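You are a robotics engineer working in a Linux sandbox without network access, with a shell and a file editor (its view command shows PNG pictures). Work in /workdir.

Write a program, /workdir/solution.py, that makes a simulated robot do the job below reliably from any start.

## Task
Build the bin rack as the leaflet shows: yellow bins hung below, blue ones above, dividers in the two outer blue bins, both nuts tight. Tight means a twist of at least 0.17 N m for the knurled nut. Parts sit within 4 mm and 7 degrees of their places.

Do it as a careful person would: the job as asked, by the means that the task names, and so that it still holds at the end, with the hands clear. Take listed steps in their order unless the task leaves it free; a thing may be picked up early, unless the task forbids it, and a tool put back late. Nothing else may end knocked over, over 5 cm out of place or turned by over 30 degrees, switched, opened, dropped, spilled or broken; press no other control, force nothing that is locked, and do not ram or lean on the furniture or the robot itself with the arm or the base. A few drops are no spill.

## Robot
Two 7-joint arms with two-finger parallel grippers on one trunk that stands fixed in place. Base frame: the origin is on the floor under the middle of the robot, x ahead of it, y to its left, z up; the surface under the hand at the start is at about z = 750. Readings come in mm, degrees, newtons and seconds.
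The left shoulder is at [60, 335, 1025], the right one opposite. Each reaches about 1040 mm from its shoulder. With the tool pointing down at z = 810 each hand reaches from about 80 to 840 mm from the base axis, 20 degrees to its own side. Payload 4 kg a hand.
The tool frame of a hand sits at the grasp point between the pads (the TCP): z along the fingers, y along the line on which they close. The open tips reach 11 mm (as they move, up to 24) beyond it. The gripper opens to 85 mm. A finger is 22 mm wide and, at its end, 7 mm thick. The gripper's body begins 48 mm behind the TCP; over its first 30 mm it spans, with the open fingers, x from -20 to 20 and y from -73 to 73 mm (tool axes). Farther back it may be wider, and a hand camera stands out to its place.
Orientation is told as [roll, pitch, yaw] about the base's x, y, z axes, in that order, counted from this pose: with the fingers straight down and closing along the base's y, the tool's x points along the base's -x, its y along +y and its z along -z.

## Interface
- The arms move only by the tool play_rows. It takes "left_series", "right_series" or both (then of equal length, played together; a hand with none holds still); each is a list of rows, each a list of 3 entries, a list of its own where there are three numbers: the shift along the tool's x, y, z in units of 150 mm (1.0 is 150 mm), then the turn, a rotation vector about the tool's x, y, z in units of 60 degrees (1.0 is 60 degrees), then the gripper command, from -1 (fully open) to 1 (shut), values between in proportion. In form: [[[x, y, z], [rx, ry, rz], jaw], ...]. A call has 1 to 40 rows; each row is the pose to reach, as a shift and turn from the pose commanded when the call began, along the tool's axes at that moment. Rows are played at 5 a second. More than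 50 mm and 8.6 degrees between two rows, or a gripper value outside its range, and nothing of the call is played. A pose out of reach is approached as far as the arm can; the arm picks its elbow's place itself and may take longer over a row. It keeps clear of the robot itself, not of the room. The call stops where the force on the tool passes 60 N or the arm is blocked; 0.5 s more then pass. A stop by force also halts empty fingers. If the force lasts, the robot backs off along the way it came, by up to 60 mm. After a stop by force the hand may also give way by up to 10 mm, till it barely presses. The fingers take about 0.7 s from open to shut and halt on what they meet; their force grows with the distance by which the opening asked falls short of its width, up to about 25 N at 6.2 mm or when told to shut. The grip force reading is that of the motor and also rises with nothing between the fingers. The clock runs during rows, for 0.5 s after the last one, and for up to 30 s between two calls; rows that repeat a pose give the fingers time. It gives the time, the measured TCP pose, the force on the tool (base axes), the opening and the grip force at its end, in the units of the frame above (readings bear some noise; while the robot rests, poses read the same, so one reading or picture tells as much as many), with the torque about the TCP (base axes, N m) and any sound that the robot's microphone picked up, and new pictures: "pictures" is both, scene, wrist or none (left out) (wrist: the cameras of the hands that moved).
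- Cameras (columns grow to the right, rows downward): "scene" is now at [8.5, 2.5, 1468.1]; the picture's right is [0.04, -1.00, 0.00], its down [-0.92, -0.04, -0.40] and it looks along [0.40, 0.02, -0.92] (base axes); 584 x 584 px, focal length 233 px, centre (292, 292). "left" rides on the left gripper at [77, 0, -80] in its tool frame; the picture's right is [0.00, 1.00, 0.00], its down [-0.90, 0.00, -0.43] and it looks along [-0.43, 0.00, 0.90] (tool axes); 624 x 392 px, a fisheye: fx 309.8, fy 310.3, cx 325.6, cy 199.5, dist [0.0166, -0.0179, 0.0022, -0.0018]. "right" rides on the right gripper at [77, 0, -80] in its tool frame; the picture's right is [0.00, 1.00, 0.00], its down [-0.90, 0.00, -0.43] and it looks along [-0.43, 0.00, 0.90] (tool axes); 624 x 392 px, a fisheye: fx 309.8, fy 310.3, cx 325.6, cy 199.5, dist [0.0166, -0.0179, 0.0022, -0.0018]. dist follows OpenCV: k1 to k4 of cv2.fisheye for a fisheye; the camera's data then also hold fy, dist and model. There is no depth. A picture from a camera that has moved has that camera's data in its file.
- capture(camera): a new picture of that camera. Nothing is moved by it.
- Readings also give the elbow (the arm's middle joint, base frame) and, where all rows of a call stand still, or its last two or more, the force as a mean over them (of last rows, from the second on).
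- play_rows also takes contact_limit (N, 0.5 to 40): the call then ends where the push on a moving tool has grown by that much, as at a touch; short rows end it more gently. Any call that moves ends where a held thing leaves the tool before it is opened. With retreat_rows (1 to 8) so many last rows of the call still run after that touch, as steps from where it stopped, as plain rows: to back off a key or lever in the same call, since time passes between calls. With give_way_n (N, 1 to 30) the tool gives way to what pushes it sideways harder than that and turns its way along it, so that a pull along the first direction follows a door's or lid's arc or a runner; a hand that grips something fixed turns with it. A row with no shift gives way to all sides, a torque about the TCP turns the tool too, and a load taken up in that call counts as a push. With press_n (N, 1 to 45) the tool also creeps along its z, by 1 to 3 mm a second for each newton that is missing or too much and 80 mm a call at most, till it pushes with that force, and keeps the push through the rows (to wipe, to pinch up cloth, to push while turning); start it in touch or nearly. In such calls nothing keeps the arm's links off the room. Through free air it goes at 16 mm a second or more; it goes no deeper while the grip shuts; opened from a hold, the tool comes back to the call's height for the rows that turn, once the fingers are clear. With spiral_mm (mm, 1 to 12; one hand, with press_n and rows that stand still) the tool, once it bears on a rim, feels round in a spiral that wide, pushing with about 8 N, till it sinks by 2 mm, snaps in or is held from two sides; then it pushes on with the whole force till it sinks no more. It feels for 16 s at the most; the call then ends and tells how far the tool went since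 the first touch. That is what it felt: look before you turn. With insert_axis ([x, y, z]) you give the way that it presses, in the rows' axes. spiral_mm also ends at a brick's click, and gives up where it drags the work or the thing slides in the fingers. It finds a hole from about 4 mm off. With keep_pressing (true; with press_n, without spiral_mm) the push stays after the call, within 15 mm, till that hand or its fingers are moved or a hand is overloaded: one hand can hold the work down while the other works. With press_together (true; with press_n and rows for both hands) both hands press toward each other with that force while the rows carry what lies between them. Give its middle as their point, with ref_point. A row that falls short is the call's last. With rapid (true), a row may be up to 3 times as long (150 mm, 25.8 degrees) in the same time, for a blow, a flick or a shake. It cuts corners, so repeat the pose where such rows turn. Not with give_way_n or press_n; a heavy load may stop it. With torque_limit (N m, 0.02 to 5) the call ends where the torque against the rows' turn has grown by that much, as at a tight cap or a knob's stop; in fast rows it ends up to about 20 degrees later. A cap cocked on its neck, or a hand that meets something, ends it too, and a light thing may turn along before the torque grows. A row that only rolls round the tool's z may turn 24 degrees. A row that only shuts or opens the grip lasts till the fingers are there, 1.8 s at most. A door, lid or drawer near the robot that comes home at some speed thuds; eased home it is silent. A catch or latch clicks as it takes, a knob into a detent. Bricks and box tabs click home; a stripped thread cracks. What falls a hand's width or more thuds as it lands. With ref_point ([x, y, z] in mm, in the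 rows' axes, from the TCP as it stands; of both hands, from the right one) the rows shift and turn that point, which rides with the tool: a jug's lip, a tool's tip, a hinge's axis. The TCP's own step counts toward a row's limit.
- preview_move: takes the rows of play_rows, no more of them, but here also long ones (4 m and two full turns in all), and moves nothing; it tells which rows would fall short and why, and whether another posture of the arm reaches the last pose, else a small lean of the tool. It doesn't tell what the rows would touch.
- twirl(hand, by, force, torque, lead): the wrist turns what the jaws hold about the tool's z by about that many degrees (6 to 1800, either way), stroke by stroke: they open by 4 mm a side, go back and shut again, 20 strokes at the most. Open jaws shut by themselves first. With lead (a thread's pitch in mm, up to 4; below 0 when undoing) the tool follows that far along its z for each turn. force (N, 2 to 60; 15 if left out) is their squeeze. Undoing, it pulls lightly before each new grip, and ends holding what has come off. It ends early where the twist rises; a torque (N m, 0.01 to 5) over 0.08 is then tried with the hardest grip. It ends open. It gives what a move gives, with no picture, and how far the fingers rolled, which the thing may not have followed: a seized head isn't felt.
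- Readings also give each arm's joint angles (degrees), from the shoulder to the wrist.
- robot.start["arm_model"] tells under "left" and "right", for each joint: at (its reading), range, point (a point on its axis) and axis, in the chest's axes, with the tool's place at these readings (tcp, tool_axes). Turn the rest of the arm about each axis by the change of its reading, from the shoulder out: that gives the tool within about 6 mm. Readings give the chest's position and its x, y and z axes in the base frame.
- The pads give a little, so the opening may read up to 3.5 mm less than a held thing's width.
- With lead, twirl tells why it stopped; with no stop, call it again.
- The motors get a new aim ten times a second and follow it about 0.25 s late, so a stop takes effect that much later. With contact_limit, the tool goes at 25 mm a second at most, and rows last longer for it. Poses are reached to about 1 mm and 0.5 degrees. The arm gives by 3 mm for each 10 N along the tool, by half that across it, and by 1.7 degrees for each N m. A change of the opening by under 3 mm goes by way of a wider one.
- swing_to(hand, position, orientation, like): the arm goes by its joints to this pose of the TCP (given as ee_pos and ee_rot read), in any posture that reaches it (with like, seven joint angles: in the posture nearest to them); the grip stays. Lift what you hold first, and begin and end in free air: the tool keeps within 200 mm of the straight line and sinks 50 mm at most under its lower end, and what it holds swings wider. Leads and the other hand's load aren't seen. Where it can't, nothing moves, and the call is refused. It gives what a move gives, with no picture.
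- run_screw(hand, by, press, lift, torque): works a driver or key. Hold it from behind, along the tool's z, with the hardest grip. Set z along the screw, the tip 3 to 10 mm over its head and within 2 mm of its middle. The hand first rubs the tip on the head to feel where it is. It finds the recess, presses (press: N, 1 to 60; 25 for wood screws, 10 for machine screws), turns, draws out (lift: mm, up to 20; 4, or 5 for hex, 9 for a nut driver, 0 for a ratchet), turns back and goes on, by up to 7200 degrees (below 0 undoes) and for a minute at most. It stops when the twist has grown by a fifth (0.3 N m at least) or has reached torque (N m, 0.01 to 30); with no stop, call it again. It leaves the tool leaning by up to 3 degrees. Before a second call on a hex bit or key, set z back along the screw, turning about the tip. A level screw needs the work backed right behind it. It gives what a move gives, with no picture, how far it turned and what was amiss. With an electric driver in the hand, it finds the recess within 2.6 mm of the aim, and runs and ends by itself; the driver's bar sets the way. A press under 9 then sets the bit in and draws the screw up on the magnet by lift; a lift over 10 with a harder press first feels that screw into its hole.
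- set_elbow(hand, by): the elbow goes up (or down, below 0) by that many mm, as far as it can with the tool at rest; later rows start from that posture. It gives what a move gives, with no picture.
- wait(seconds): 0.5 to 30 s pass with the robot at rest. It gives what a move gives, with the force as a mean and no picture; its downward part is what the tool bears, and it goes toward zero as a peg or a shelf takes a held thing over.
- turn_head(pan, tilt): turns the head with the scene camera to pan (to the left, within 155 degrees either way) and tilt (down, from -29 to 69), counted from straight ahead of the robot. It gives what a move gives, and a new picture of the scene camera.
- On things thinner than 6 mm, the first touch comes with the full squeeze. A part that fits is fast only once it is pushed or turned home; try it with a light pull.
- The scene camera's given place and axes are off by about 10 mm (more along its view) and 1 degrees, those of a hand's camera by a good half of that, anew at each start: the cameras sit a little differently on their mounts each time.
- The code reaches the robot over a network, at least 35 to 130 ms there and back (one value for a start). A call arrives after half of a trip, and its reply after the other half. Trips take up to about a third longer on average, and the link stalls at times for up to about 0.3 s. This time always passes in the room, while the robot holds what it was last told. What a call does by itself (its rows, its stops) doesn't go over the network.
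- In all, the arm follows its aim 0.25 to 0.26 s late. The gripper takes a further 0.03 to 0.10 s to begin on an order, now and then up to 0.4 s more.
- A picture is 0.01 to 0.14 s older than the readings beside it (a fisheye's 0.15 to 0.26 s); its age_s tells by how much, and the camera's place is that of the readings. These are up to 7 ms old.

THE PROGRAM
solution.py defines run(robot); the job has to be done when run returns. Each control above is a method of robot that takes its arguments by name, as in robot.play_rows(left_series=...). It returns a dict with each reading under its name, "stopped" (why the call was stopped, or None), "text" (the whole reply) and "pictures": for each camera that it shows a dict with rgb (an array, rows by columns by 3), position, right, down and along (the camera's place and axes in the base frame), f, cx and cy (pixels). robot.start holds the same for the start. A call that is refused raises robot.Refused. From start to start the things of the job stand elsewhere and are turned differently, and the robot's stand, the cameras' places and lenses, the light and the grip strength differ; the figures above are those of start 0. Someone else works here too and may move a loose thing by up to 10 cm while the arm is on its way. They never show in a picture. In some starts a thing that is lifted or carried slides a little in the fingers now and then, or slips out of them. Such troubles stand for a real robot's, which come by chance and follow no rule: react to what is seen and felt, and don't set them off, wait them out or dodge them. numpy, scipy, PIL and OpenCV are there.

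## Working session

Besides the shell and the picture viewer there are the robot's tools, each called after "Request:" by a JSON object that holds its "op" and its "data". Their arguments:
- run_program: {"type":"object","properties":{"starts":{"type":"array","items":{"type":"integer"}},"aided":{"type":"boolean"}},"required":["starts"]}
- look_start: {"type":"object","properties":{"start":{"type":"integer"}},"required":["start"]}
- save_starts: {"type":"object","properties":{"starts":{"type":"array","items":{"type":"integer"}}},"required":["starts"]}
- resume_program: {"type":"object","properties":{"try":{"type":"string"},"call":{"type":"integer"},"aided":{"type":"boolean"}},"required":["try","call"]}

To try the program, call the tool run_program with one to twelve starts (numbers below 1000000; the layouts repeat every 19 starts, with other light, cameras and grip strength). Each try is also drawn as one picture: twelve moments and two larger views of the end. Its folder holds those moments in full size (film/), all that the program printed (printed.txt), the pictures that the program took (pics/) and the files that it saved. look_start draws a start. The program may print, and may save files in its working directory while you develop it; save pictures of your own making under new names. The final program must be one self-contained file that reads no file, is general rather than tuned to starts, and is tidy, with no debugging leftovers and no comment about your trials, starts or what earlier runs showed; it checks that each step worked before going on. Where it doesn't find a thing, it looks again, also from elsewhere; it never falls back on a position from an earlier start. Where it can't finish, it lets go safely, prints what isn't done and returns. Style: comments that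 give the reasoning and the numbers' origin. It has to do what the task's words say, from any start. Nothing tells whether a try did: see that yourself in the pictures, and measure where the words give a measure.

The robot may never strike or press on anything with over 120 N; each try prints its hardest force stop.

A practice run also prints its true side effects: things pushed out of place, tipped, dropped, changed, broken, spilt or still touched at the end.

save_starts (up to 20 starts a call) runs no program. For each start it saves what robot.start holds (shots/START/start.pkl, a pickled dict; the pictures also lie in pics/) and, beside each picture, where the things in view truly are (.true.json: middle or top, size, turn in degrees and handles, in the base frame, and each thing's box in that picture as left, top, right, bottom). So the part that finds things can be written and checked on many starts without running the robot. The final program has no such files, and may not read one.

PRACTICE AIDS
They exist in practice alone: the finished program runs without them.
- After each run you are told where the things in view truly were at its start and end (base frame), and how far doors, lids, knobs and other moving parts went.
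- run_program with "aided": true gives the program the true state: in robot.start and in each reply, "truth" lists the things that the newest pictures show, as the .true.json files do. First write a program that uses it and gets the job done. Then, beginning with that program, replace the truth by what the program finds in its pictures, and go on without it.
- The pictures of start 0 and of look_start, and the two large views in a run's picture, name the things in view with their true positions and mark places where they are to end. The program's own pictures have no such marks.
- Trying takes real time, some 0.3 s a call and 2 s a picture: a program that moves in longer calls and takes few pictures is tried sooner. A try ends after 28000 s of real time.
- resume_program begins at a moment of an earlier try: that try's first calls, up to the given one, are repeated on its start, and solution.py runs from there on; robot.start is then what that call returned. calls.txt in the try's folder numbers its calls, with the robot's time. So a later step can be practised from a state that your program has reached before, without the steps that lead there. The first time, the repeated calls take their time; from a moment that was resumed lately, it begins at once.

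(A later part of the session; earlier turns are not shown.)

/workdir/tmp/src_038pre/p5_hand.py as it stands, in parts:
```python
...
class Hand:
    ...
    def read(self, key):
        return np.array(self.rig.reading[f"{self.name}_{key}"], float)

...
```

```bash
cd /workdir; cat tmp/w1.txt | head -30; ps aux | grep python | head; wc -l src/*.py; cat dev/m9.py; cat dev/mk.sh; free -m
```

```text
3  | rows 630 height mean 102 p50 86 p90 185 max 218 7s
agent     8261  0.0  0.0   4320  2680 ?        S    01:03   0:00 grep python
    75 src/p1_geom.py
    99 src/p2_cam.py
   109 src/p3a_shape.py
   119 src/p3b_parts.py
    99 src/p4_arm.py
   205 src/p5_hand.py
   244 src/p6_fit.py
   260 src/p7a_find.py
   168 src/p7b_tumble.py
   365 src/p8a_plan.py
   126 src/p8b_seat.py
   140 src/p90_job.py
   300 src/p92_look.py
   146 src/p94_work.py
   120 src/p96_nut.py
   239 src/p98_job.py
  2814 total
DROP = {'rail': 0.3, 'bin': 0.16, 'sleeve': 0.45, 'divider': 0.7, 'sign': 0.4, 'nut': 0.55}
def induce(job):
    """Opens the fingers somewhere on the way, once for some of the parts."""
    rng = np.random.default_rng(int(abs(job.rig.reading['left_ee_pos'][0] * 10 + job.rig.reading['pictures']['left']['rgb'].sum())))
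    done = job.__dict__.setdefault('dropped', [])
    follow = Mover.follow
    def dropping(self, hand, path, picture=False):
        part = hand.load
        if part and path is not None and len(path) > 6 and part not in done and not self.setback and not getattr(self, 'skip', 0):
            done.append(part)
            if rng.random() < DROP[part.kind]:
                self.skip = 1
                k = int(rng.integers(1, len(path)))
                if k > 4: hand.play(path[:k - 4])
                leg = np.array(path[max(0, k - 4):k + 3]); rows = hand.rows(leg)
                for r in rows[min(k, 4) - 1:]: r[2] = float(1 - min(85, hand.grasp.width + 14) / 42.5)
                self.rig.call('play_rows', **{hand.name + '_series': rows + rows[-1:] * 2})
                hand.order = 0; hand.lose_aim(); hand.load = None; part.pose = hand.tool @ hand.grip; hand.set_opening(0)
                self.note('INDUCED', str(part), part.middle.astype(int), f'{k}/{len(path)}')
                raise Setback(f"the {part} slipped out of the fingers", part)
        if part and part not in done: self.skip = 0 if self.setbacks == 0 else 1
        follow(self, hand, path, picture)
    Mover.follow = dropping
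    progress = Job.progress
    def p(self): self.skip = 0; progress(self)
    Job.progress = p
TRUTH = {}
_call2 = Rig.call
def call2(self, control, **a):
    r = _call2(self, control, **a)
    if 'truth' in r:
        try: pickle.dump(r['truth'], open(f'truth{CALLS[0]:04d}.pkl', 'wb'))
        except Exception as e: print(e, file=LOG)
    return r
Rig.call = call2
def run(robot):
    if STATE and robot.start['time_s'] > 1: job, x = thaw(robot)
    else:
        job, x = Job(robot), {}
        if 'truth' in robot.start: induce(job)
    if 'hand' in x:
        try:
            part, place = x['hand'].load, x['place']
            job.seat(x['hand'], place, x['watcher']) if place.carrier else job.stand(x['hand'], place)
            if place in job.open_places(): place.book(part); job.progress()
            job.setback = None
        except Setback as s: job.setback = s; job.note('SETBACK', s)
    job.build()
    undone = job.finish()
    print("Not done: " + "; ".join(undone) + "." if undone else "The rack is built and both nuts are tight.")
#!/bin/bash
# usage: mk.sh main.py [state.bin] -> src/p*.py + dev base + main (+ embedded state) into solution.py
cd /workdir; cat $(LC_ALL=C ls src/p[0-9]*.py) dev/d_base.py $1 > solution.py
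if [ -n "$2" ]; then echo "STATE = '$(base64 -w0 $2)'" >> solution.py; else echo "STATE = None" >> solution.py; fi
python -m py_compile solution.py && wc -l solution.py
               total        used        free      shared  buff/cache   available
Mem:            3984         299        3748          13         122        3685
Swap:              0           0           0
```

```bash
cd /workdir; python - <<'E'
s=open('dev/m9.py').read()
s=s.replace("DROP = {'rail': 0.3, 'bin': 0.16, 'sleeve': 0.45, 'divider': 0.7, 'sign': 0.4, 'nut': 0.55}","DROP = {'rail': 0.12, 'bin': 0.05, 'blue': 0.2, 'sleeve': 0.25, 'divider': 0.4, 'sign': 0.35, 'nut': 0.3}")
s=s.replace("DROP[part.kind]","DROP['blue' if str(part).startswith('blue bin') else part.kind]")
open('dev/m9.py','w').write(s)
E
cat src/p3b_parts.py | head -130; cat dev/d_base.py
```

```text
# ----------------------------------------------------------------------------
# The kit's parts and the gripper, as measured in hand-camera pictures (mm)
# ----------------------------------------------------------------------------
POST_X, POST_TOP, COLLAR_TOP = 150.0, 160.0, 20.0
BLOCK_HEIGHT, SLEEVE_HEIGHT, SIGN_BLOCK_HEIGHT, NUT_HEIGHT = 36.0, 36.0, 17.5, 20.0
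NOTCHES = (-102.0, -34.0, 34.0, 102.0)
BIN_WALL, HOOK_Y, HOOK_Z, SLOT_Y = 2.6, 36.1, 37.4, -1.8  # the middle and ceiling of the hook's gap


def make_bin():
    """Origin under its middle, +y toward the hook."""
    side = [(-32, 0), (33.7, 0), (33.7, 39.4), (-20.6, 39.4), (-40.7, 21), (-40.7, 10.3)]
    inner = (BIN_WALL - 26.9, 26.9 - BIN_WALL)
    solids = [Prism(side, s * 26.9, s * inner[1], 0) for s in (-1, 1)]
    solids += [box(inner, (31.1, 33.7), (0, 39.4)), box(inner, (-32, 31.1), (0, BIN_WALL)),
               box(inner, (-40.7, -38.1), (10.3, 21)),
               Prism([(-32, 0), (-32, BIN_WALL), (-38.1, 10.3), (-40.7, 10.3)], *inner, 0),
               box((-20, 20), (33.7, 40.7), (37, 39.4)), box((-20, 20), (38.3, 40.7), (26.4, 37))]
    solids += [box((s * inner[1], s * 21.3), (SLOT_Y + 2 * t, SLOT_Y + 5.6 * t), (BIN_WALL, 35.2))
               for s in (-1, 1) for t in (-1, 1)]  # the ribs that form the divider's slots
    return Shape(solids)


def make_crosspiece(height, between):
    """Two end blocks with holes for the posts, and what joins them; x runs along it."""
    blocks = [box((s * 139.1, s * 160.9), (-8.9, 8.9), (0, height)) for s in (-1, 1)]
    rims = [edge for s in (-1, 1) for z, facing in ((height, 1), (0, -1))
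            for edge in rim(oval(s * POST_X, 0, 5.4, 4.5, 12), z, facing)]
    return Shape(blocks + between, rims)


def make_rail():
    teeth = [Prism([(x - 12.8, 35.6), (x + 12.8, 35.6), (x + 10, 41.6), (x - 10, 41.6)], -1.6, 1.6, 1)
             for x in (-68, 0, 68)]
    teeth += [Prism([(s * 123.2, 35.6), (s * 138.7, 35.6), (s * 136, 41.6), (s * 126, 41.6)], -1.6, 1.6, 1)
              for s in (-1, 1)]
    return make_crosspiece(35.6, teeth + [box((-139.1, 139.1), (-1.6, 1.6), (0, 35.6))])


def make_turned(steps, bore):
    """A round part from (radius, bottom, top) steps, with a hole through it."""
    hole = oval(0, 0, bore, bore, 12)
    return Shape([cylinder(0, 0, radius, z) for radius, *z in steps],
                 rim(hole, steps[-1][2], 1) + rim(hole, 0, -1))


def divider_solids(y):
    return [box((-23.2, 23.2), (y - 1.4, y + 1.4), (0, 34)), box((-10.9, 10.9), (y - 1.4, y + 1.4), (34, 47.3))]


HOLDER_SLOTS = (-22.5, 22.5)
HOLDER_BLOCK = box((-31, 31), (-36.5, 36.5), (0, 9.5))
SHAPES = {
    # The foot's origin lies between the posts; the bins hang over its plate, on the -y side.
    "foot": Shape([box((-165, 165), (-105, 25), (0, 6))]
                  + [cylinder(s * POST_X, 0, radius, z, 16) for s in (-1, 1)
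                     for radius, z in ((8.6, (6, COLLAR_TOP)), (3.9, (COLLAR_TOP, POST_TOP - 2)))]),
    "bin": make_bin(),
    "rail": make_rail(),
    "sign": make_crosspiece(17.2, [box((-139.1, 139.1), (-4.8, 4.8), (9.3, 17.2)),
                                   box((-99.7, 99.7), (-1.7, 1.7), (17.2, 51.3))]),
    "sleeve": make_turned([(9.8, 0, 35.7)], 4.9),
    "nut": make_turned([(7.9, 0, 9.7), (12, 9.7, NUT_HEIGHT)], 4.0),
    "divider": Shape(divider_solids(0)),
    "holder": Shape([HOLDER_BLOCK]),
    # Alone, a white divider hardly shows from afar; the pair in its wooden holder does.
    "full holder": Shape([solid for y in HOLDER_SLOTS for solid in divider_solids(y)] + [HOLDER_BLOCK]),
}
COLOURS = {"foot": "grey", "rail": "grey", "sign": "dark", "sleeve": "black", "nut": "red",
           "divider": "grey", "holder": "pale", "full holder": "pale"}


def tip_depth(opening):
    """How far the fingertips reach beyond the TCP: they swing on links 57.15 mm long."""
    return 11 + np.sqrt(57.15 ** 2 - (opening / 2 - 5.5) ** 2) - np.sqrt(57.15 ** 2 - 37.05 ** 2)


@functools.lru_cache(None)
def pad_shape(opening):
    """The finger ends as the camera sees them; their near edge is bevelled."""
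    y, tip = opening / 2, tip_depth(opening) + 0.3
    return Shape([box((-10.8, 10.0), (s * y, s * (y + 7)), (tip - 37.5, tip)) for s in (-1, 1)], spacing=1.5)


@functools.lru_cache(None)
def gripper_shape(opening, with_camera=True, filled=False):
    """The hand at an opening in whole mm, a little larger than it is; filled, nothing may pass between its fingers."""
    y, tip = opening / 2, tip_depth(opening)
    knee = min(63 + opening / 7, 70), -60 - 0.3 * opening  # the outer links' joint stays wide as the fingers shut
    solids = [box((-20, 20), (-38, 38), (-100, -48))]
    for s in (-1, 1):
        solids += [box((-11, 11), (s * y, s * (y + 7)), (tip - 38, tip)),
                   Prism([(s * (y + 7), tip - 5), (s * (y + 11), tip - 7), (s * (y + 14), tip - 20),
                          (s * (y + 14), tip - 44), (s * (y + 7), tip - 44)], -9, 9, 0),
                   Prism([(s * y, tip - 39), (s * (y + 15), tip - 42), (s * 38, -100), (s * 5, -100)], -19, 19, 0),
                   Prism([(s * y, tip - 39), (s * (y + 33), tip - 42), (s * knee[0], knee[1]), (s * 58, -100),
                          (s * 5, -100)], -15, 15, 0)]
    if filled:
        solids.append(box((-11, 11), (-y - 7, y + 7), (-48, tip_depth(0))))
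    if with_camera:
        solids += [cylinder(0, 0, 45, (-310, -90), 8), box((-55, -20), (-16, 16), (-122, -82)),
                   box((64, 99), (-14, 14), (-118, -80)), box((20, 72), (-47, 47), (-168, -112))]
    return Shape(solids, spacing=6)


class Part:
    def __init__(self, kind, T, colour=None, shape=None, placed=False):
        self.kind, self.pose, self.colour = kind, T, colour or COLOURS.get(kind)
        self.shape, self.placed = shape or SHAPES[kind], placed
        self.stray = False  # it had to be looked for anew, and may lie anyhow and in the way

    @property
    def middle(self):
        return apply(self.pose, self.shape.middle)

    def __str__(self):
        return f"{self.colour} bin" if self.kind == "bin" else self.kind


# ---------------- development only ----------------
import re, pickle, base64, time, zlib, copyreg, os
np.set_printoptions(precision=2, suppress=True, linewidth=200)
LOG = open('dev.txt', 'w')
def vec(A, B):
    D = inverse(A) @ B
    return np.r_[D[:3, 3], turn_vector(D)]
def overlay(v, parts, blockers, z=2):
    im = cv2.resize((255 * (v.rgb[..., ::-1] / 255.) ** 0.7).astype('u1'), None, fx=z, fy=z, interpolation=cv2.INTER_CUBIC)
    for p in parts:
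        s = Sight.of_part(v, p, blockers)
        if len(s.points) < 2: continue
        s.equations(p.pose, 0.8)
        for u, w in zip(v.project(apply(p.pose, s.points)), s.support):
            cv2.circle(im, tuple(np.round(((u + .5) * z - .5) * 16).astype(int)), 13, (0, 255, 0) if w > 0.25 else (0, 0, 255), -1, cv2.LINE_AA, 4)
    return im
CALLS = [0]; SHOT = [0]
_call = Rig.call
def call(self, control, **a):
    CALLS[0] += 1
    r = _call(self, control, **a)
    if control not in ('play_rows', 'wait', 'preview_move') or 'short' in r['text'] or (r['stopped'] and 'as was asked' not in r['stopped']) or any(k in a for k in ('press_n', 'torque_limit')):
        print(f'  #{CALLS[0]} {control}', {k: v for k, v in a.items() if 'series' not in k}, '|', ' / '.join(l for l in r['text'].split('\n') if not l.startswith(('left_', 'right_', 'time_s', 'chest', 'head')) and 'joints allow' not in l)[:400], file=LOG, flush=True)
    return r
Rig.call = call
_view = Hand.view
VIEWS = open('views.txt', 'w')
def view(self):
    v = _view(self); o = self.rig.other(self)
    print((CALLS[0], self.name, v.opening, apply(v.tool, MOUNT[:3, 3]).round(2).tolist(), o.tool.round(4).tolist(), round(max(o.opening, o.order))), file=VIEWS, flush=True)
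    return v
Hand.view = view
def tag(m): return f"{m.hand.name[0].upper()}{m.grasp.width:.0f}/{np.degrees(np.arccos(-m.grasp.pose[2,2])):.0f}"
def describe(job, e):
    t = f"{e.part} {e.part.middle.astype(int)} {tag(e.take)}" + (f">{tag(e.put)}" if e.meetings else '')
    if not e.place: t += '->TAKE ONLY'
    elif e.place not in job.open_places(): t += f"->STATION{e.place.pose[:3,3].astype(int)}"
    return t + f"={e.cost:.1f}"
PROBING = []
def probe(job, hand, nut, yaw, lean_, way):
    """The twist about the stud against the hand's turn, in small steps."""
    spot = nut.pose[:3, 3]
    for way in ([1] if way > 0 else [1, -1]):
        hand.set_opening(NUT_OPENING); job.onto_nut(hand, nut_hold(spot, yaw, lean_))
        def twist():
            w = []
            for _ in range(4): job.rig.call('wait', seconds=0.5); w.append(hand.wrench)
            f, m = np.mean(w, 0).reshape(2, 3)
            return (m + np.cross(hand.tool[:3, 3] - spot, f) / 1000)[2]
        zero = twist(); hand.set_opening(0, rest=1); out = []
        for a in (0, 1, 2, 3, 4, 6, 8, 12, 16, 22, 30):
            hand.play(line(hand.aim, nut_hold(spot, yaw - way * a, lean_), 3), rest=1); out.append('%d:%.2f' % (a, twist() - zero))
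        print('PROBE', way, lean_, ' '.join(out), file=LOG, flush=True)
        hand.set_opening(NUT_OPENING); job.follow(hand, hand.way(nut_hold(spot + 3 * UP, yaw, lean_)))
def note(self, what, *w):
    if what == 'STEP': return snap(self)
    if what == 'BROUGHT': return snap(self, hand=w[0], place=w[1], watcher=w[2])
    if what == 'PROBE': return probe(self, *w) if PROBING else None
    if what == 'PLAN': w = [describe(self, w[0])]
    out = [f'#{CALLS[0]} t{self.rig.reading["time_s"]:.0f}', what]
    if what == 'leg' and max(w[-1]) < 1 and max(abs(w[3])) < 2.5 and not w[2]: out[0] = '~' + out[0]
    if what in ('down', 'lifted', 'open') and not (what != 'open' and w[0]) or not self.steps: out[0] = '~' + out[0]
    if w and isinstance(w[0], Part) and len(w) == 4:
        p, before, views, score = w
        out += [str(p), np.round(p.pose[:3, 3], 1), 'd', vec(before, p.pose), '%.2f' % score, 'seen %.0f' % getattr(p, 'seen', -1)]
        if self.steps:
            SHOT[0] += 1; out.append(f'o{SHOT[0]:03d}')
            ps = [p] if p.kind != 'foot' else [q for q in self.world.parts if q.placed]
            pickle.dump(dict(views=[(v.hand.name, v.tool, v.camera, v.opening, int(v.rgb.sum())) for v in views], bodies=[(h.tool, round(h.opening)) for h in self.rig.hands], grasp=[h.grasp and h.grasp.pose for h in self.rig.hands], part=(p.kind, p.pose, p.colour), before=before,
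                             parts=[(q.kind, q.pose, q.colour, q.placed) for q in self.world.parts if q is not p]), open(f'o{SHOT[0]:03d}.pkl', 'wb'))
            cv2.imwrite(f'o{SHOT[0]:03d}.jpg', overlay(views[-1], ps, self.world.parts), [1, 85])
    else:
        for x in w:
            if isinstance(x, Hand): out += ['e', np.round(vec(x.aim, x.tool), 1), 'F', np.round(x.read('force') @ x.tool[:3, :3], 1), 'M', x.read('moment') @ x.tool[:3, :3], 'w', x.opening]
            elif isinstance(x, str) and 'stopped in row' in x: out.append('STOP' + x[14:18] + ('touch' if 'as was asked' in x else x[30:80]))
            elif isinstance(x, float): out.append('%.2f' % x)
            else: out.append(x)
    print(re.sub(r'\[ ', '[', re.sub(' +', ' ', ' '.join(map(str, out)))), file=LOG, flush=True)
Mover.note = note
class P(pickle.Pickler):
    def reducer_override(self, o):
        if isinstance(o, Shape):
            for k, v in SHAPES.items():
                if v is o: return _shape, (k,)
        return NotImplemented
    def persistent_id(self, o):
        if isinstance(o, type) and o.__name__ in ('Job', 'Rig', 'Hand', 'World', 'Part', 'Place', 'Grasp', 'Errand', 'Move', 'Setback', 'Grid'): return o.__name__
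        if o is _shape: return '_shape'
def _shape(k): return SHAPES[k]
class U(pickle.Unpickler):
    def persistent_load(self, n): return globals()[n]
def snap(job, **extra):
    import io
    rig = job.rig; keep = rig.robot, rig.reading; rig.robot = rig.reading = None; first, job.first = job.first, None
    b = io.BytesIO(); P(b).dump((job, extra, CALLS[0])); rig.robot, rig.reading = keep; job.first = first
    open(f'state{CALLS[0]:04d}.bin', 'wb').write(zlib.compress(b.getvalue()))
    print(f'SNAP {CALLS[0]}', file=LOG, flush=True)
def thaw(robot, blob=None):
    import io
    job, extra, CALLS[0] = U(io.BytesIO(zlib.decompress(blob or base64.b64decode(STATE)))).load()
    job.rig.robot, job.rig.reading = robot, robot.start
    return job, extra
```

```bash
cd /workdir; cat src/p98_job.py src/p96_nut.py
```

```text
# ----------------------------------------------------------------------------
# The job
# ----------------------------------------------------------------------------
PATIENCE = 9  # setbacks in a row after which the job is given up


class Job(Tightener):
    """Decides what to do next; after a setback it backs off, looks again and plans anew."""

    def __init__(self, robot):
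        super().__init__(robot)
        self.setback, self.setbacks = None, 0  # the last one, till it is dealt with, and how many in a row

    def holds(self, part):
        return list(itertools.product(self.rig.hands, GRASPS[part.kind]))

    def stations(self, part):
        """Places where a part can stand for a while: a divider in a free blue bin, the others on the table."""
        if part.kind == "divider":
            places = [slot(place) for place in self.steps[4][1:3]]
            return [p for p in places if not any(overlap(Part("divider", p.pose), other) for other in self.world.parts)]
        spots = itertools.islice(self.world.bare_spots(part, np.eye(3)), 30)
        return (Place(part.kind, part.colour, None, T, 9) for T in spots)

    def to_station(self, holds, part, source, goal=None, later=None):
        """An errand to a station from which one hand will get to the goal, in the world as it is later."""
        later, tried = later or self.world, []
        stations = (s for s in self.stations(part) if not goal or later.direct(self.holds(part), part, s.pose, goal))
        for station in stations:
            errand = self.world.direct(holds, part, source, station)
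            if errand:
                return errand
            tried.append(station)
        takes = self.world.moves(holds, part, source, None)[:20]
        return next(filter(None, (self.world.relay(takes, part, station) for station in tried[:3])), None)

    def roundabout(self, holds, part, source, place):
        """An errand for a part that no single hold brings to its place."""
        takes = self.world.moves(holds, part, source, None)
        # Big parts pass easily from hand to hand; small ones are better stood down on the way.
        ways = [lambda: self.world.relay(takes, part, place), lambda: self.to_station(holds, part, source, place)]
        if not takes:
            return None
        if part.kind not in LONG and lean(part.pose) < 20:
            ways.reverse()
        return ways[0]() or ways[1]()

    def salvage(self, part, place):
        """An errand with any grasp that fits; if need be it only takes the part, and the rest is planned then."""
        holds = itertools.product(self.rig.hands, GRASPS[part.kind] + SPARE_GRASPS[part.kind])
        takes = self.world.moves(holds, part, part.pose, None)[:60]
        if not takes:
            return None
        holds = [(take.hand, take.grasp) for take in takes]
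        return (self.world.direct(holds, part, part.pose, place) or self.to_station(holds, part, part.pose)
                or Errand(takes[0].cost, part, takes[0], None, None))

    def rescue(self, part):
        """An errand that fetches a part out early if the growing rack would wall it in, or None."""
        own = max(i for i, step in enumerate(self.steps) if step[0].suits(part))
        before = [place for step in self.steps[:own] for place in step if not place.part]
        later, holds = copy.copy(self.world), self.holds(part)
        later.parts = [p for p in self.world.parts if p is part or not any(place.suits(p) for place in before)]
        later.parts += [Part(place.kind, place.pose, place.colour, placed=True) for place in before]
        if before and not later.can_take(holds, part) and self.world.can_take(holds, part):
            return self.to_station(holds, part, part.pose, self.steps[own][0], later)
        return None

    def choose(self):
        """The next errand: the cheapest one of the cheapest way to share the parts among the places."""
        for part in self.world.parts:
            if not part.placed and part.kind not in ("holder", "divider") and (errand := self.rescue(part)):
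                return errand
        places = self.open_places()
        parts = [part for part in self.world.parts if places[0].suits(part)]
        if not parts:
            raise Setback(f"no {places[0]} is in sight")
        errands = [[self.world.direct(self.holds(p), p, p.pose, place) for p in parts] for place in places]
        costs = np.array([[errand.cost if errand else 30.0 for errand in row] for row in errands])
        costs -= 40 * np.array([part.stray for part in parts])  # they go first, as they may lie in the way
        pairs = sorted(zip(*linear_sum_assignment(costs)), key=lambda pair: costs[pair])
        for i, j in pairs + [pair for pair in np.ndindex(costs.shape) if pair not in pairs]:
            part, place = parts[j], places[i]
            errand = (errands[i][j] or self.roundabout(self.holds(part), part, part.pose, place)
                      or (part.stray and self.salvage(part, place)))
            if errand:
                return errand
        for part in parts:
            part.stray = True
        raise Setback(f"no hand can bring the {places[0]} to its place", parts[0])

    def go_on_with(self, hand, retry):
        """An errand for the part in a hand, as it now sits there: to its place once more, or else aside."""
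        part, grasp = hand.load, copy.copy(hand.grasp)
        grasp.pose = inverse(hand.grip)
        holds, places = [(hand, grasp)], self.open_places()
        hand.tries += 1
        if retry and hand.tries < 3:
            errands = [errand for place in places if (errand := self.world.direct(holds, part, None, place))]
            errand = min(errands, key=lambda e: e.cost) if errands else self.roundabout(holds, part, None, places[0])
            if errand:
                return errand
        return self.to_station(holds, part, None) or self.lay_aside(hand)

    def lay_aside(self, hand):
        """Puts the load down as it is tilted, well away from the rack; how it comes to rest has to be seen."""
        part = hand.load
        for T in itertools.islice(self.world.bare_spots(part, part.pose[:3, :3]), 150):
            tool = T @ inverse(hand.grip)
            if (all(separation(part.shape, T, p.shape, p.pose, 70) == 70 for p in self.rack)
                    and reach_margin(hand.name, np.array([tool, backed(tool, STANDOFF)])).min() > 12
                    and self.world.room(hand.body.shape, tool, [part]) > 10
                    and (path := self.path_to(hand, shifted(tool, 35 * UP)))):
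                self.follow(hand, path)
                break
        self.let_go(hand)
        raise Setback(f"the {part} had to be laid down", part)

    def carry_out(self, errand):
        self.note("PLAN", errand)
        if not errand.take.hand.load:
            self.take(errand.part, errand.take)
        if not errand.place:
            errand = self.go_on_with(errand.take.hand, retry=True)
            self.note("PLAN", errand)
        self.deliver(errand)
        if errand.place in self.open_places():
            errand.place.book(errand.part)
            self.progress()

    def progress(self):
        self.setbacks, self.rack_sure = 0, False
        self.world.failed, self.world.missed = [], []

    def lower(self, hand):
        """Straight down till something bears what the fingers hold."""
        tips = apply(hand.tool, hand.body.shape.corners)[:, 2].min()
        hand.play(line(hand.aim, shifted(hand.aim, (TABLE_Z - 3 - tips) * UP), 4), contact_limit=3)

    def let_go(self, hand):
        self.lower(hand)
        self.release(hand)

    def back_off(self):
        """Takes the hands out of whatever they were doing."""
        for hand in [hand for hand in self.rig.hands if not hand.load]:
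            busy = self.world.room(hand.body.shape, hand.tool) < 15
            if hand.order == 0 and not busy and not self.rig.other(hand).load:
                hand.set_opening(0, rest=3)
                if busy := hand.opening > 1.2:  # the fingers have caught a slipping part again
                    self.lower(hand)
            if busy:
                hand.set_opening(max(hand.order, hand.grasp.wide if hand.grasp else 0))
                self.draw_back(hand)
        for hand in self.rig.hands:
            if hand.load and self.world.room(hand.load.shape, hand.load.pose, [hand.load]) < 8:
                self.lift(hand)

    def forget(self, part):
        for place in itertools.chain(*self.steps):
            if place.part is part:
                place.part = None
        if part in self.world.parts:
            self.world.parts.remove(part)

    def recover(self):
        """Frees the hands, then looks for what has gone astray."""
        foot, astray = self.rack[0], self.setback.part
        if astray and astray not in [foot] + [hand.load for hand in self.rig.hands]:
            self.forget(astray)
        self.back_off()
        for hand in self.rig.hands:
            if hand.load:
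                part = hand.load
                self.carry_out(self.go_on_with(hand, retry=astray is not foot))
                if part.placed:
                    return
                astray = foot
        self.look_again((astray or foot).middle, everywhere=not astray)

    def work(self):
        """Does the next thing."""
        loose = [place for step in self.steps[-1:] for place in step if place.part and not place.tight]
        if not self.steps:
            self.survey()
        elif self.setback:
            self.recover()
        elif loose:
            self.tighten(loose[0])
            self.progress()
        else:
            self.carry_out(self.choose())
        self.setback = None

    def undone(self):
        if not self.steps:
            return ["the whole rack"]
        places = [place for step in self.steps for place in step]
        return ([f"placing a {place}" for place in places if not place.part]
                + ["tightening a nut" for place in self.steps[-1] if not place.tight])

    def build(self):
        while self.undone() and self.setbacks < PATIENCE:
            self.note("STEP")
            try:
                self.work()
            except Setback as setback:
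                print(f"Setback: {setback}.")
                self.setback, self.setbacks = setback, self.setbacks + 1
                self.note("SETBACK", setback)

    def finish(self):
        """Lets go, looks the rack over and parks the hands; gives what is not done."""
        faults = []
        try:
            self.back_off()
            for hand in self.rig.hands:
                if hand.load:
                    self.let_go(hand)
            if not self.undone():
                middle = self.rack[0].middle
                search = Search(self.circle(middle), middle[:2], (230, 230))
                if search.views and self.find_rack(search):
                    faults = [f"a {place} is off its place" for step in self.steps for place in step
                              if self.faulty(place, search)]
            for hand in self.rig.hands:
                self.park(hand)
        except Setback as setback:
            print(f"Setback: {setback}.")
        return self.undone() + faults


def run(robot):
    job = Job(robot)
    job.build()
    undone = job.finish()
    print("Not done: " + "; ".join(undone) + "." if undone else "The rack is built and both nuts are tight.")


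# ----------------------------------------------------------------------------
# Tightening the nuts
# ----------------------------------------------------------------------------
PITCH = 1.25  # the studs are M8
TIGHT = 0.26  # N m: the task's 0.17 and three times the scatter of a torque reading
NUT_OPENING = 38  # twirl opens the fingers about this far between strokes
SMALL_TWIRL = 30  # degrees, one flat of the knurl; a leaning hand that rolls no more keeps its pads on the nut


def nut_hold(spot, yaw, lean_):
    """The tool's pose on a nut at spot, leaning about the line on which the fingers close."""
    depth = 9 - lean_ / 6  # past the knurled rim, less far where a lean brings a corner near the sign
    return pose(spot + 15 * UP, tool_axes(yaw, -lean_)) @ pose((depth - tip_depth(24)) * Z, turn(z=180))


class Tightener(Worker):
    """Runs a nut down its stud.  The last twist is always twirl's, whose grip is harder than that of rows.

    Upright, the wrist can roll all round.  A far stud is reached only with a lean, and there
    the whole hand has to swing about the stud instead, or the pads would tip the rack.
    """

    def least_lean(self, hand, nut, yaw, swing):
        """The lean at which a hand can swing so far to either side of yaw, or None."""
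        gripper = gripper_shape(NUT_OPENING)
        for lean_ in range(0, 31, 2):
            tools = np.array([nut_hold(nut.pose[:3, 3], yaw + a, lean_) for a in np.linspace(-swing, swing, 13)])
            if (min(reach_margin(hand.name, shifted(tools, h * UP)).min() for h in (-THREAD, 35)) > 9
                    and min(self.world.room(gripper, shifted(T, NUT_HEIGHT * UP), [nut]) for T in tools) > 3):
                return lean_
        return None

    def nut_stance(self, nut):
        """The hand that is most upright at a nut, its yaw, its lean for twirl, and its swing with the lean for that."""
        stances = []
        for hand in self.rig.hands:
            way = nut.pose[:3, 3] - shoulder(hand.name)
            yaw = np.degrees(np.arctan2(way[1], way[0]))
            for swing in (55, 40, 25):
                leans = [self.least_lean(hand, nut, yaw, angle) for angle in (SMALL_TWIRL / 2, swing)]
                if None not in leans:
                    stances.append((leans[0] + np.linalg.norm(way) / 1000, hand, yaw, leans[0], swing, leans[1]))
                    break
        if not stances:
            raise Setback("no hand can turn the nut")
        return min(stances, key=lambda stance: stance[0])[1:]

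    def measure_nut(self, place, view):
        """The fingers may drag the light rack a little, and the nut's place goes down the stud with it."""
        nut = place.part
        nut.pose = place.pose
        self.check_rack([view], (2, 2, 0, 0, 0, 0.4))
        before = nut.pose
        score = fit(nut, [view], self.world.parts, (2, 2, 0.7, 0, 0, 0))
        self.note("NUT", nut, before, [view], score)
        if score < LEAST_SCORE["nut"]:
            raise Setback("the nut does not show on its stud", nut)
        place.offset[2, 3] += nut.pose[2, 3] - place.pose[2, 3]

    def onto_nut(self, hand, hold):
        if hand.play(hand.way(shifted(hold, 3 * UP)) + [hold], rest=1):
            raise Setback("the fingers met something at the nut")

    def swing_nut(self, hand, nut, yaw, lean_, swing):
        """One stroke by rows, following the thread; gives the degrees turned and whether the nut has seated."""
        path = [nut_hold(nut.pose[:3, 3] - PITCH * angle / 360 * UP, yaw + swing - angle, lean_)
                for angle in np.linspace(0, 2 * swing, 13)]
        self.onto_nut(hand, path[0])
        hand.set_opening(0, rest=1)
        stop = hand.play(paced(path, 40), rest=1, torque_limit=0.12)  # a free nut takes a third of that
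        self.note("swing", stop, hand)
        return gap(path[0], hand.tool)[1], bool(stop)

    def twirl_nut(self, hand, nut, yaw, lean_):
        """Gives the degrees turned and whether the full twist was met.

        Leaning pads touch the nut only at a corner, so they need the hardest grip and tip a little as they roll.
        """
        self.onto_nut(hand, nut_hold(nut.pose[:3, 3], yaw + SMALL_TWIRL / 2, lean_))
        by, force = (SMALL_TWIRL, 60) if lean_ else (900, 15)
        reply = self.rig.call("twirl", hand=hand.name, by=by, force=force, torque=TIGHT + 0.004 * lean_, lead=PITCH)
        hand.lose_aim()
        return reply["fingers rolled"], bool(reply["stopped"]) and "torque asked for" in reply["text"]

    def tighten(self, place):
        nut = place.part
        nut.pose = place.pose
        hand, yaw, lean_, swing, swing_lean = self.nut_stance(nut)
        self.note("STANCE", hand.name, yaw, lean_, swing, swing_lean)

        def over(height):
            return nut_hold(nut.pose[:3, 3] + height * UP, yaw, lean_)

        self.park(self.rig.other(hand))
        hand.order = NUT_OPENING
        self.travel(hand, over(35), picture=True)
        self.measure_nut(place, hand.view())
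        resists, firm = False, 0  # firm: how often a freshly set hand has met the full twist
        for stroke in range(60 if lean_ else 12):  # the thread is some six turns long
            # Swinging pads may slip on a seated nut unfelt, so near the seat twirl takes every third stroke.
            if lean_ and not resists and (place.offset[2, 3] > STACK_TOP + 1.5 or stroke % 3):
                turned, resists = self.swing_nut(hand, nut, yaw, swing_lean, swing)
            else:
                turned, resists = self.twirl_nut(hand, nut, yaw, lean_)
                firm = (firm if turned < 45 else 0) + resists
            hand.set_opening(NUT_OPENING)
            self.follow(hand, hand.way(over(3)), picture=True)
            place.offset[2, 3] -= PITCH * turned / 360
            self.measure_nut(place, hand.view())
            if firm == 2:
                break
        self.follow(hand, hand.way(over(38), 15))
        left = place.offset[2, 3] - STACK_TOP
        self.note("NUT END", firm, left)
        if firm < 2 or left > 0.6 * THREAD:
            raise Setback(f"the nut is not tight, {left:.0f} mm over its seat", nut)
        place.tight = True
        place.book(nut)
```

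```bash
cd /workdir; dev/mk.sh dev/m9.py; cp -r src tmp/src_039; ls runs | tail -12
```

```text
2969 solution.py
037_start20
037_start21
037_start22
037_start24
037_start26
037_start31
037_start34
037_start35
037_start36
037_start42
037_start48
037_start56
```

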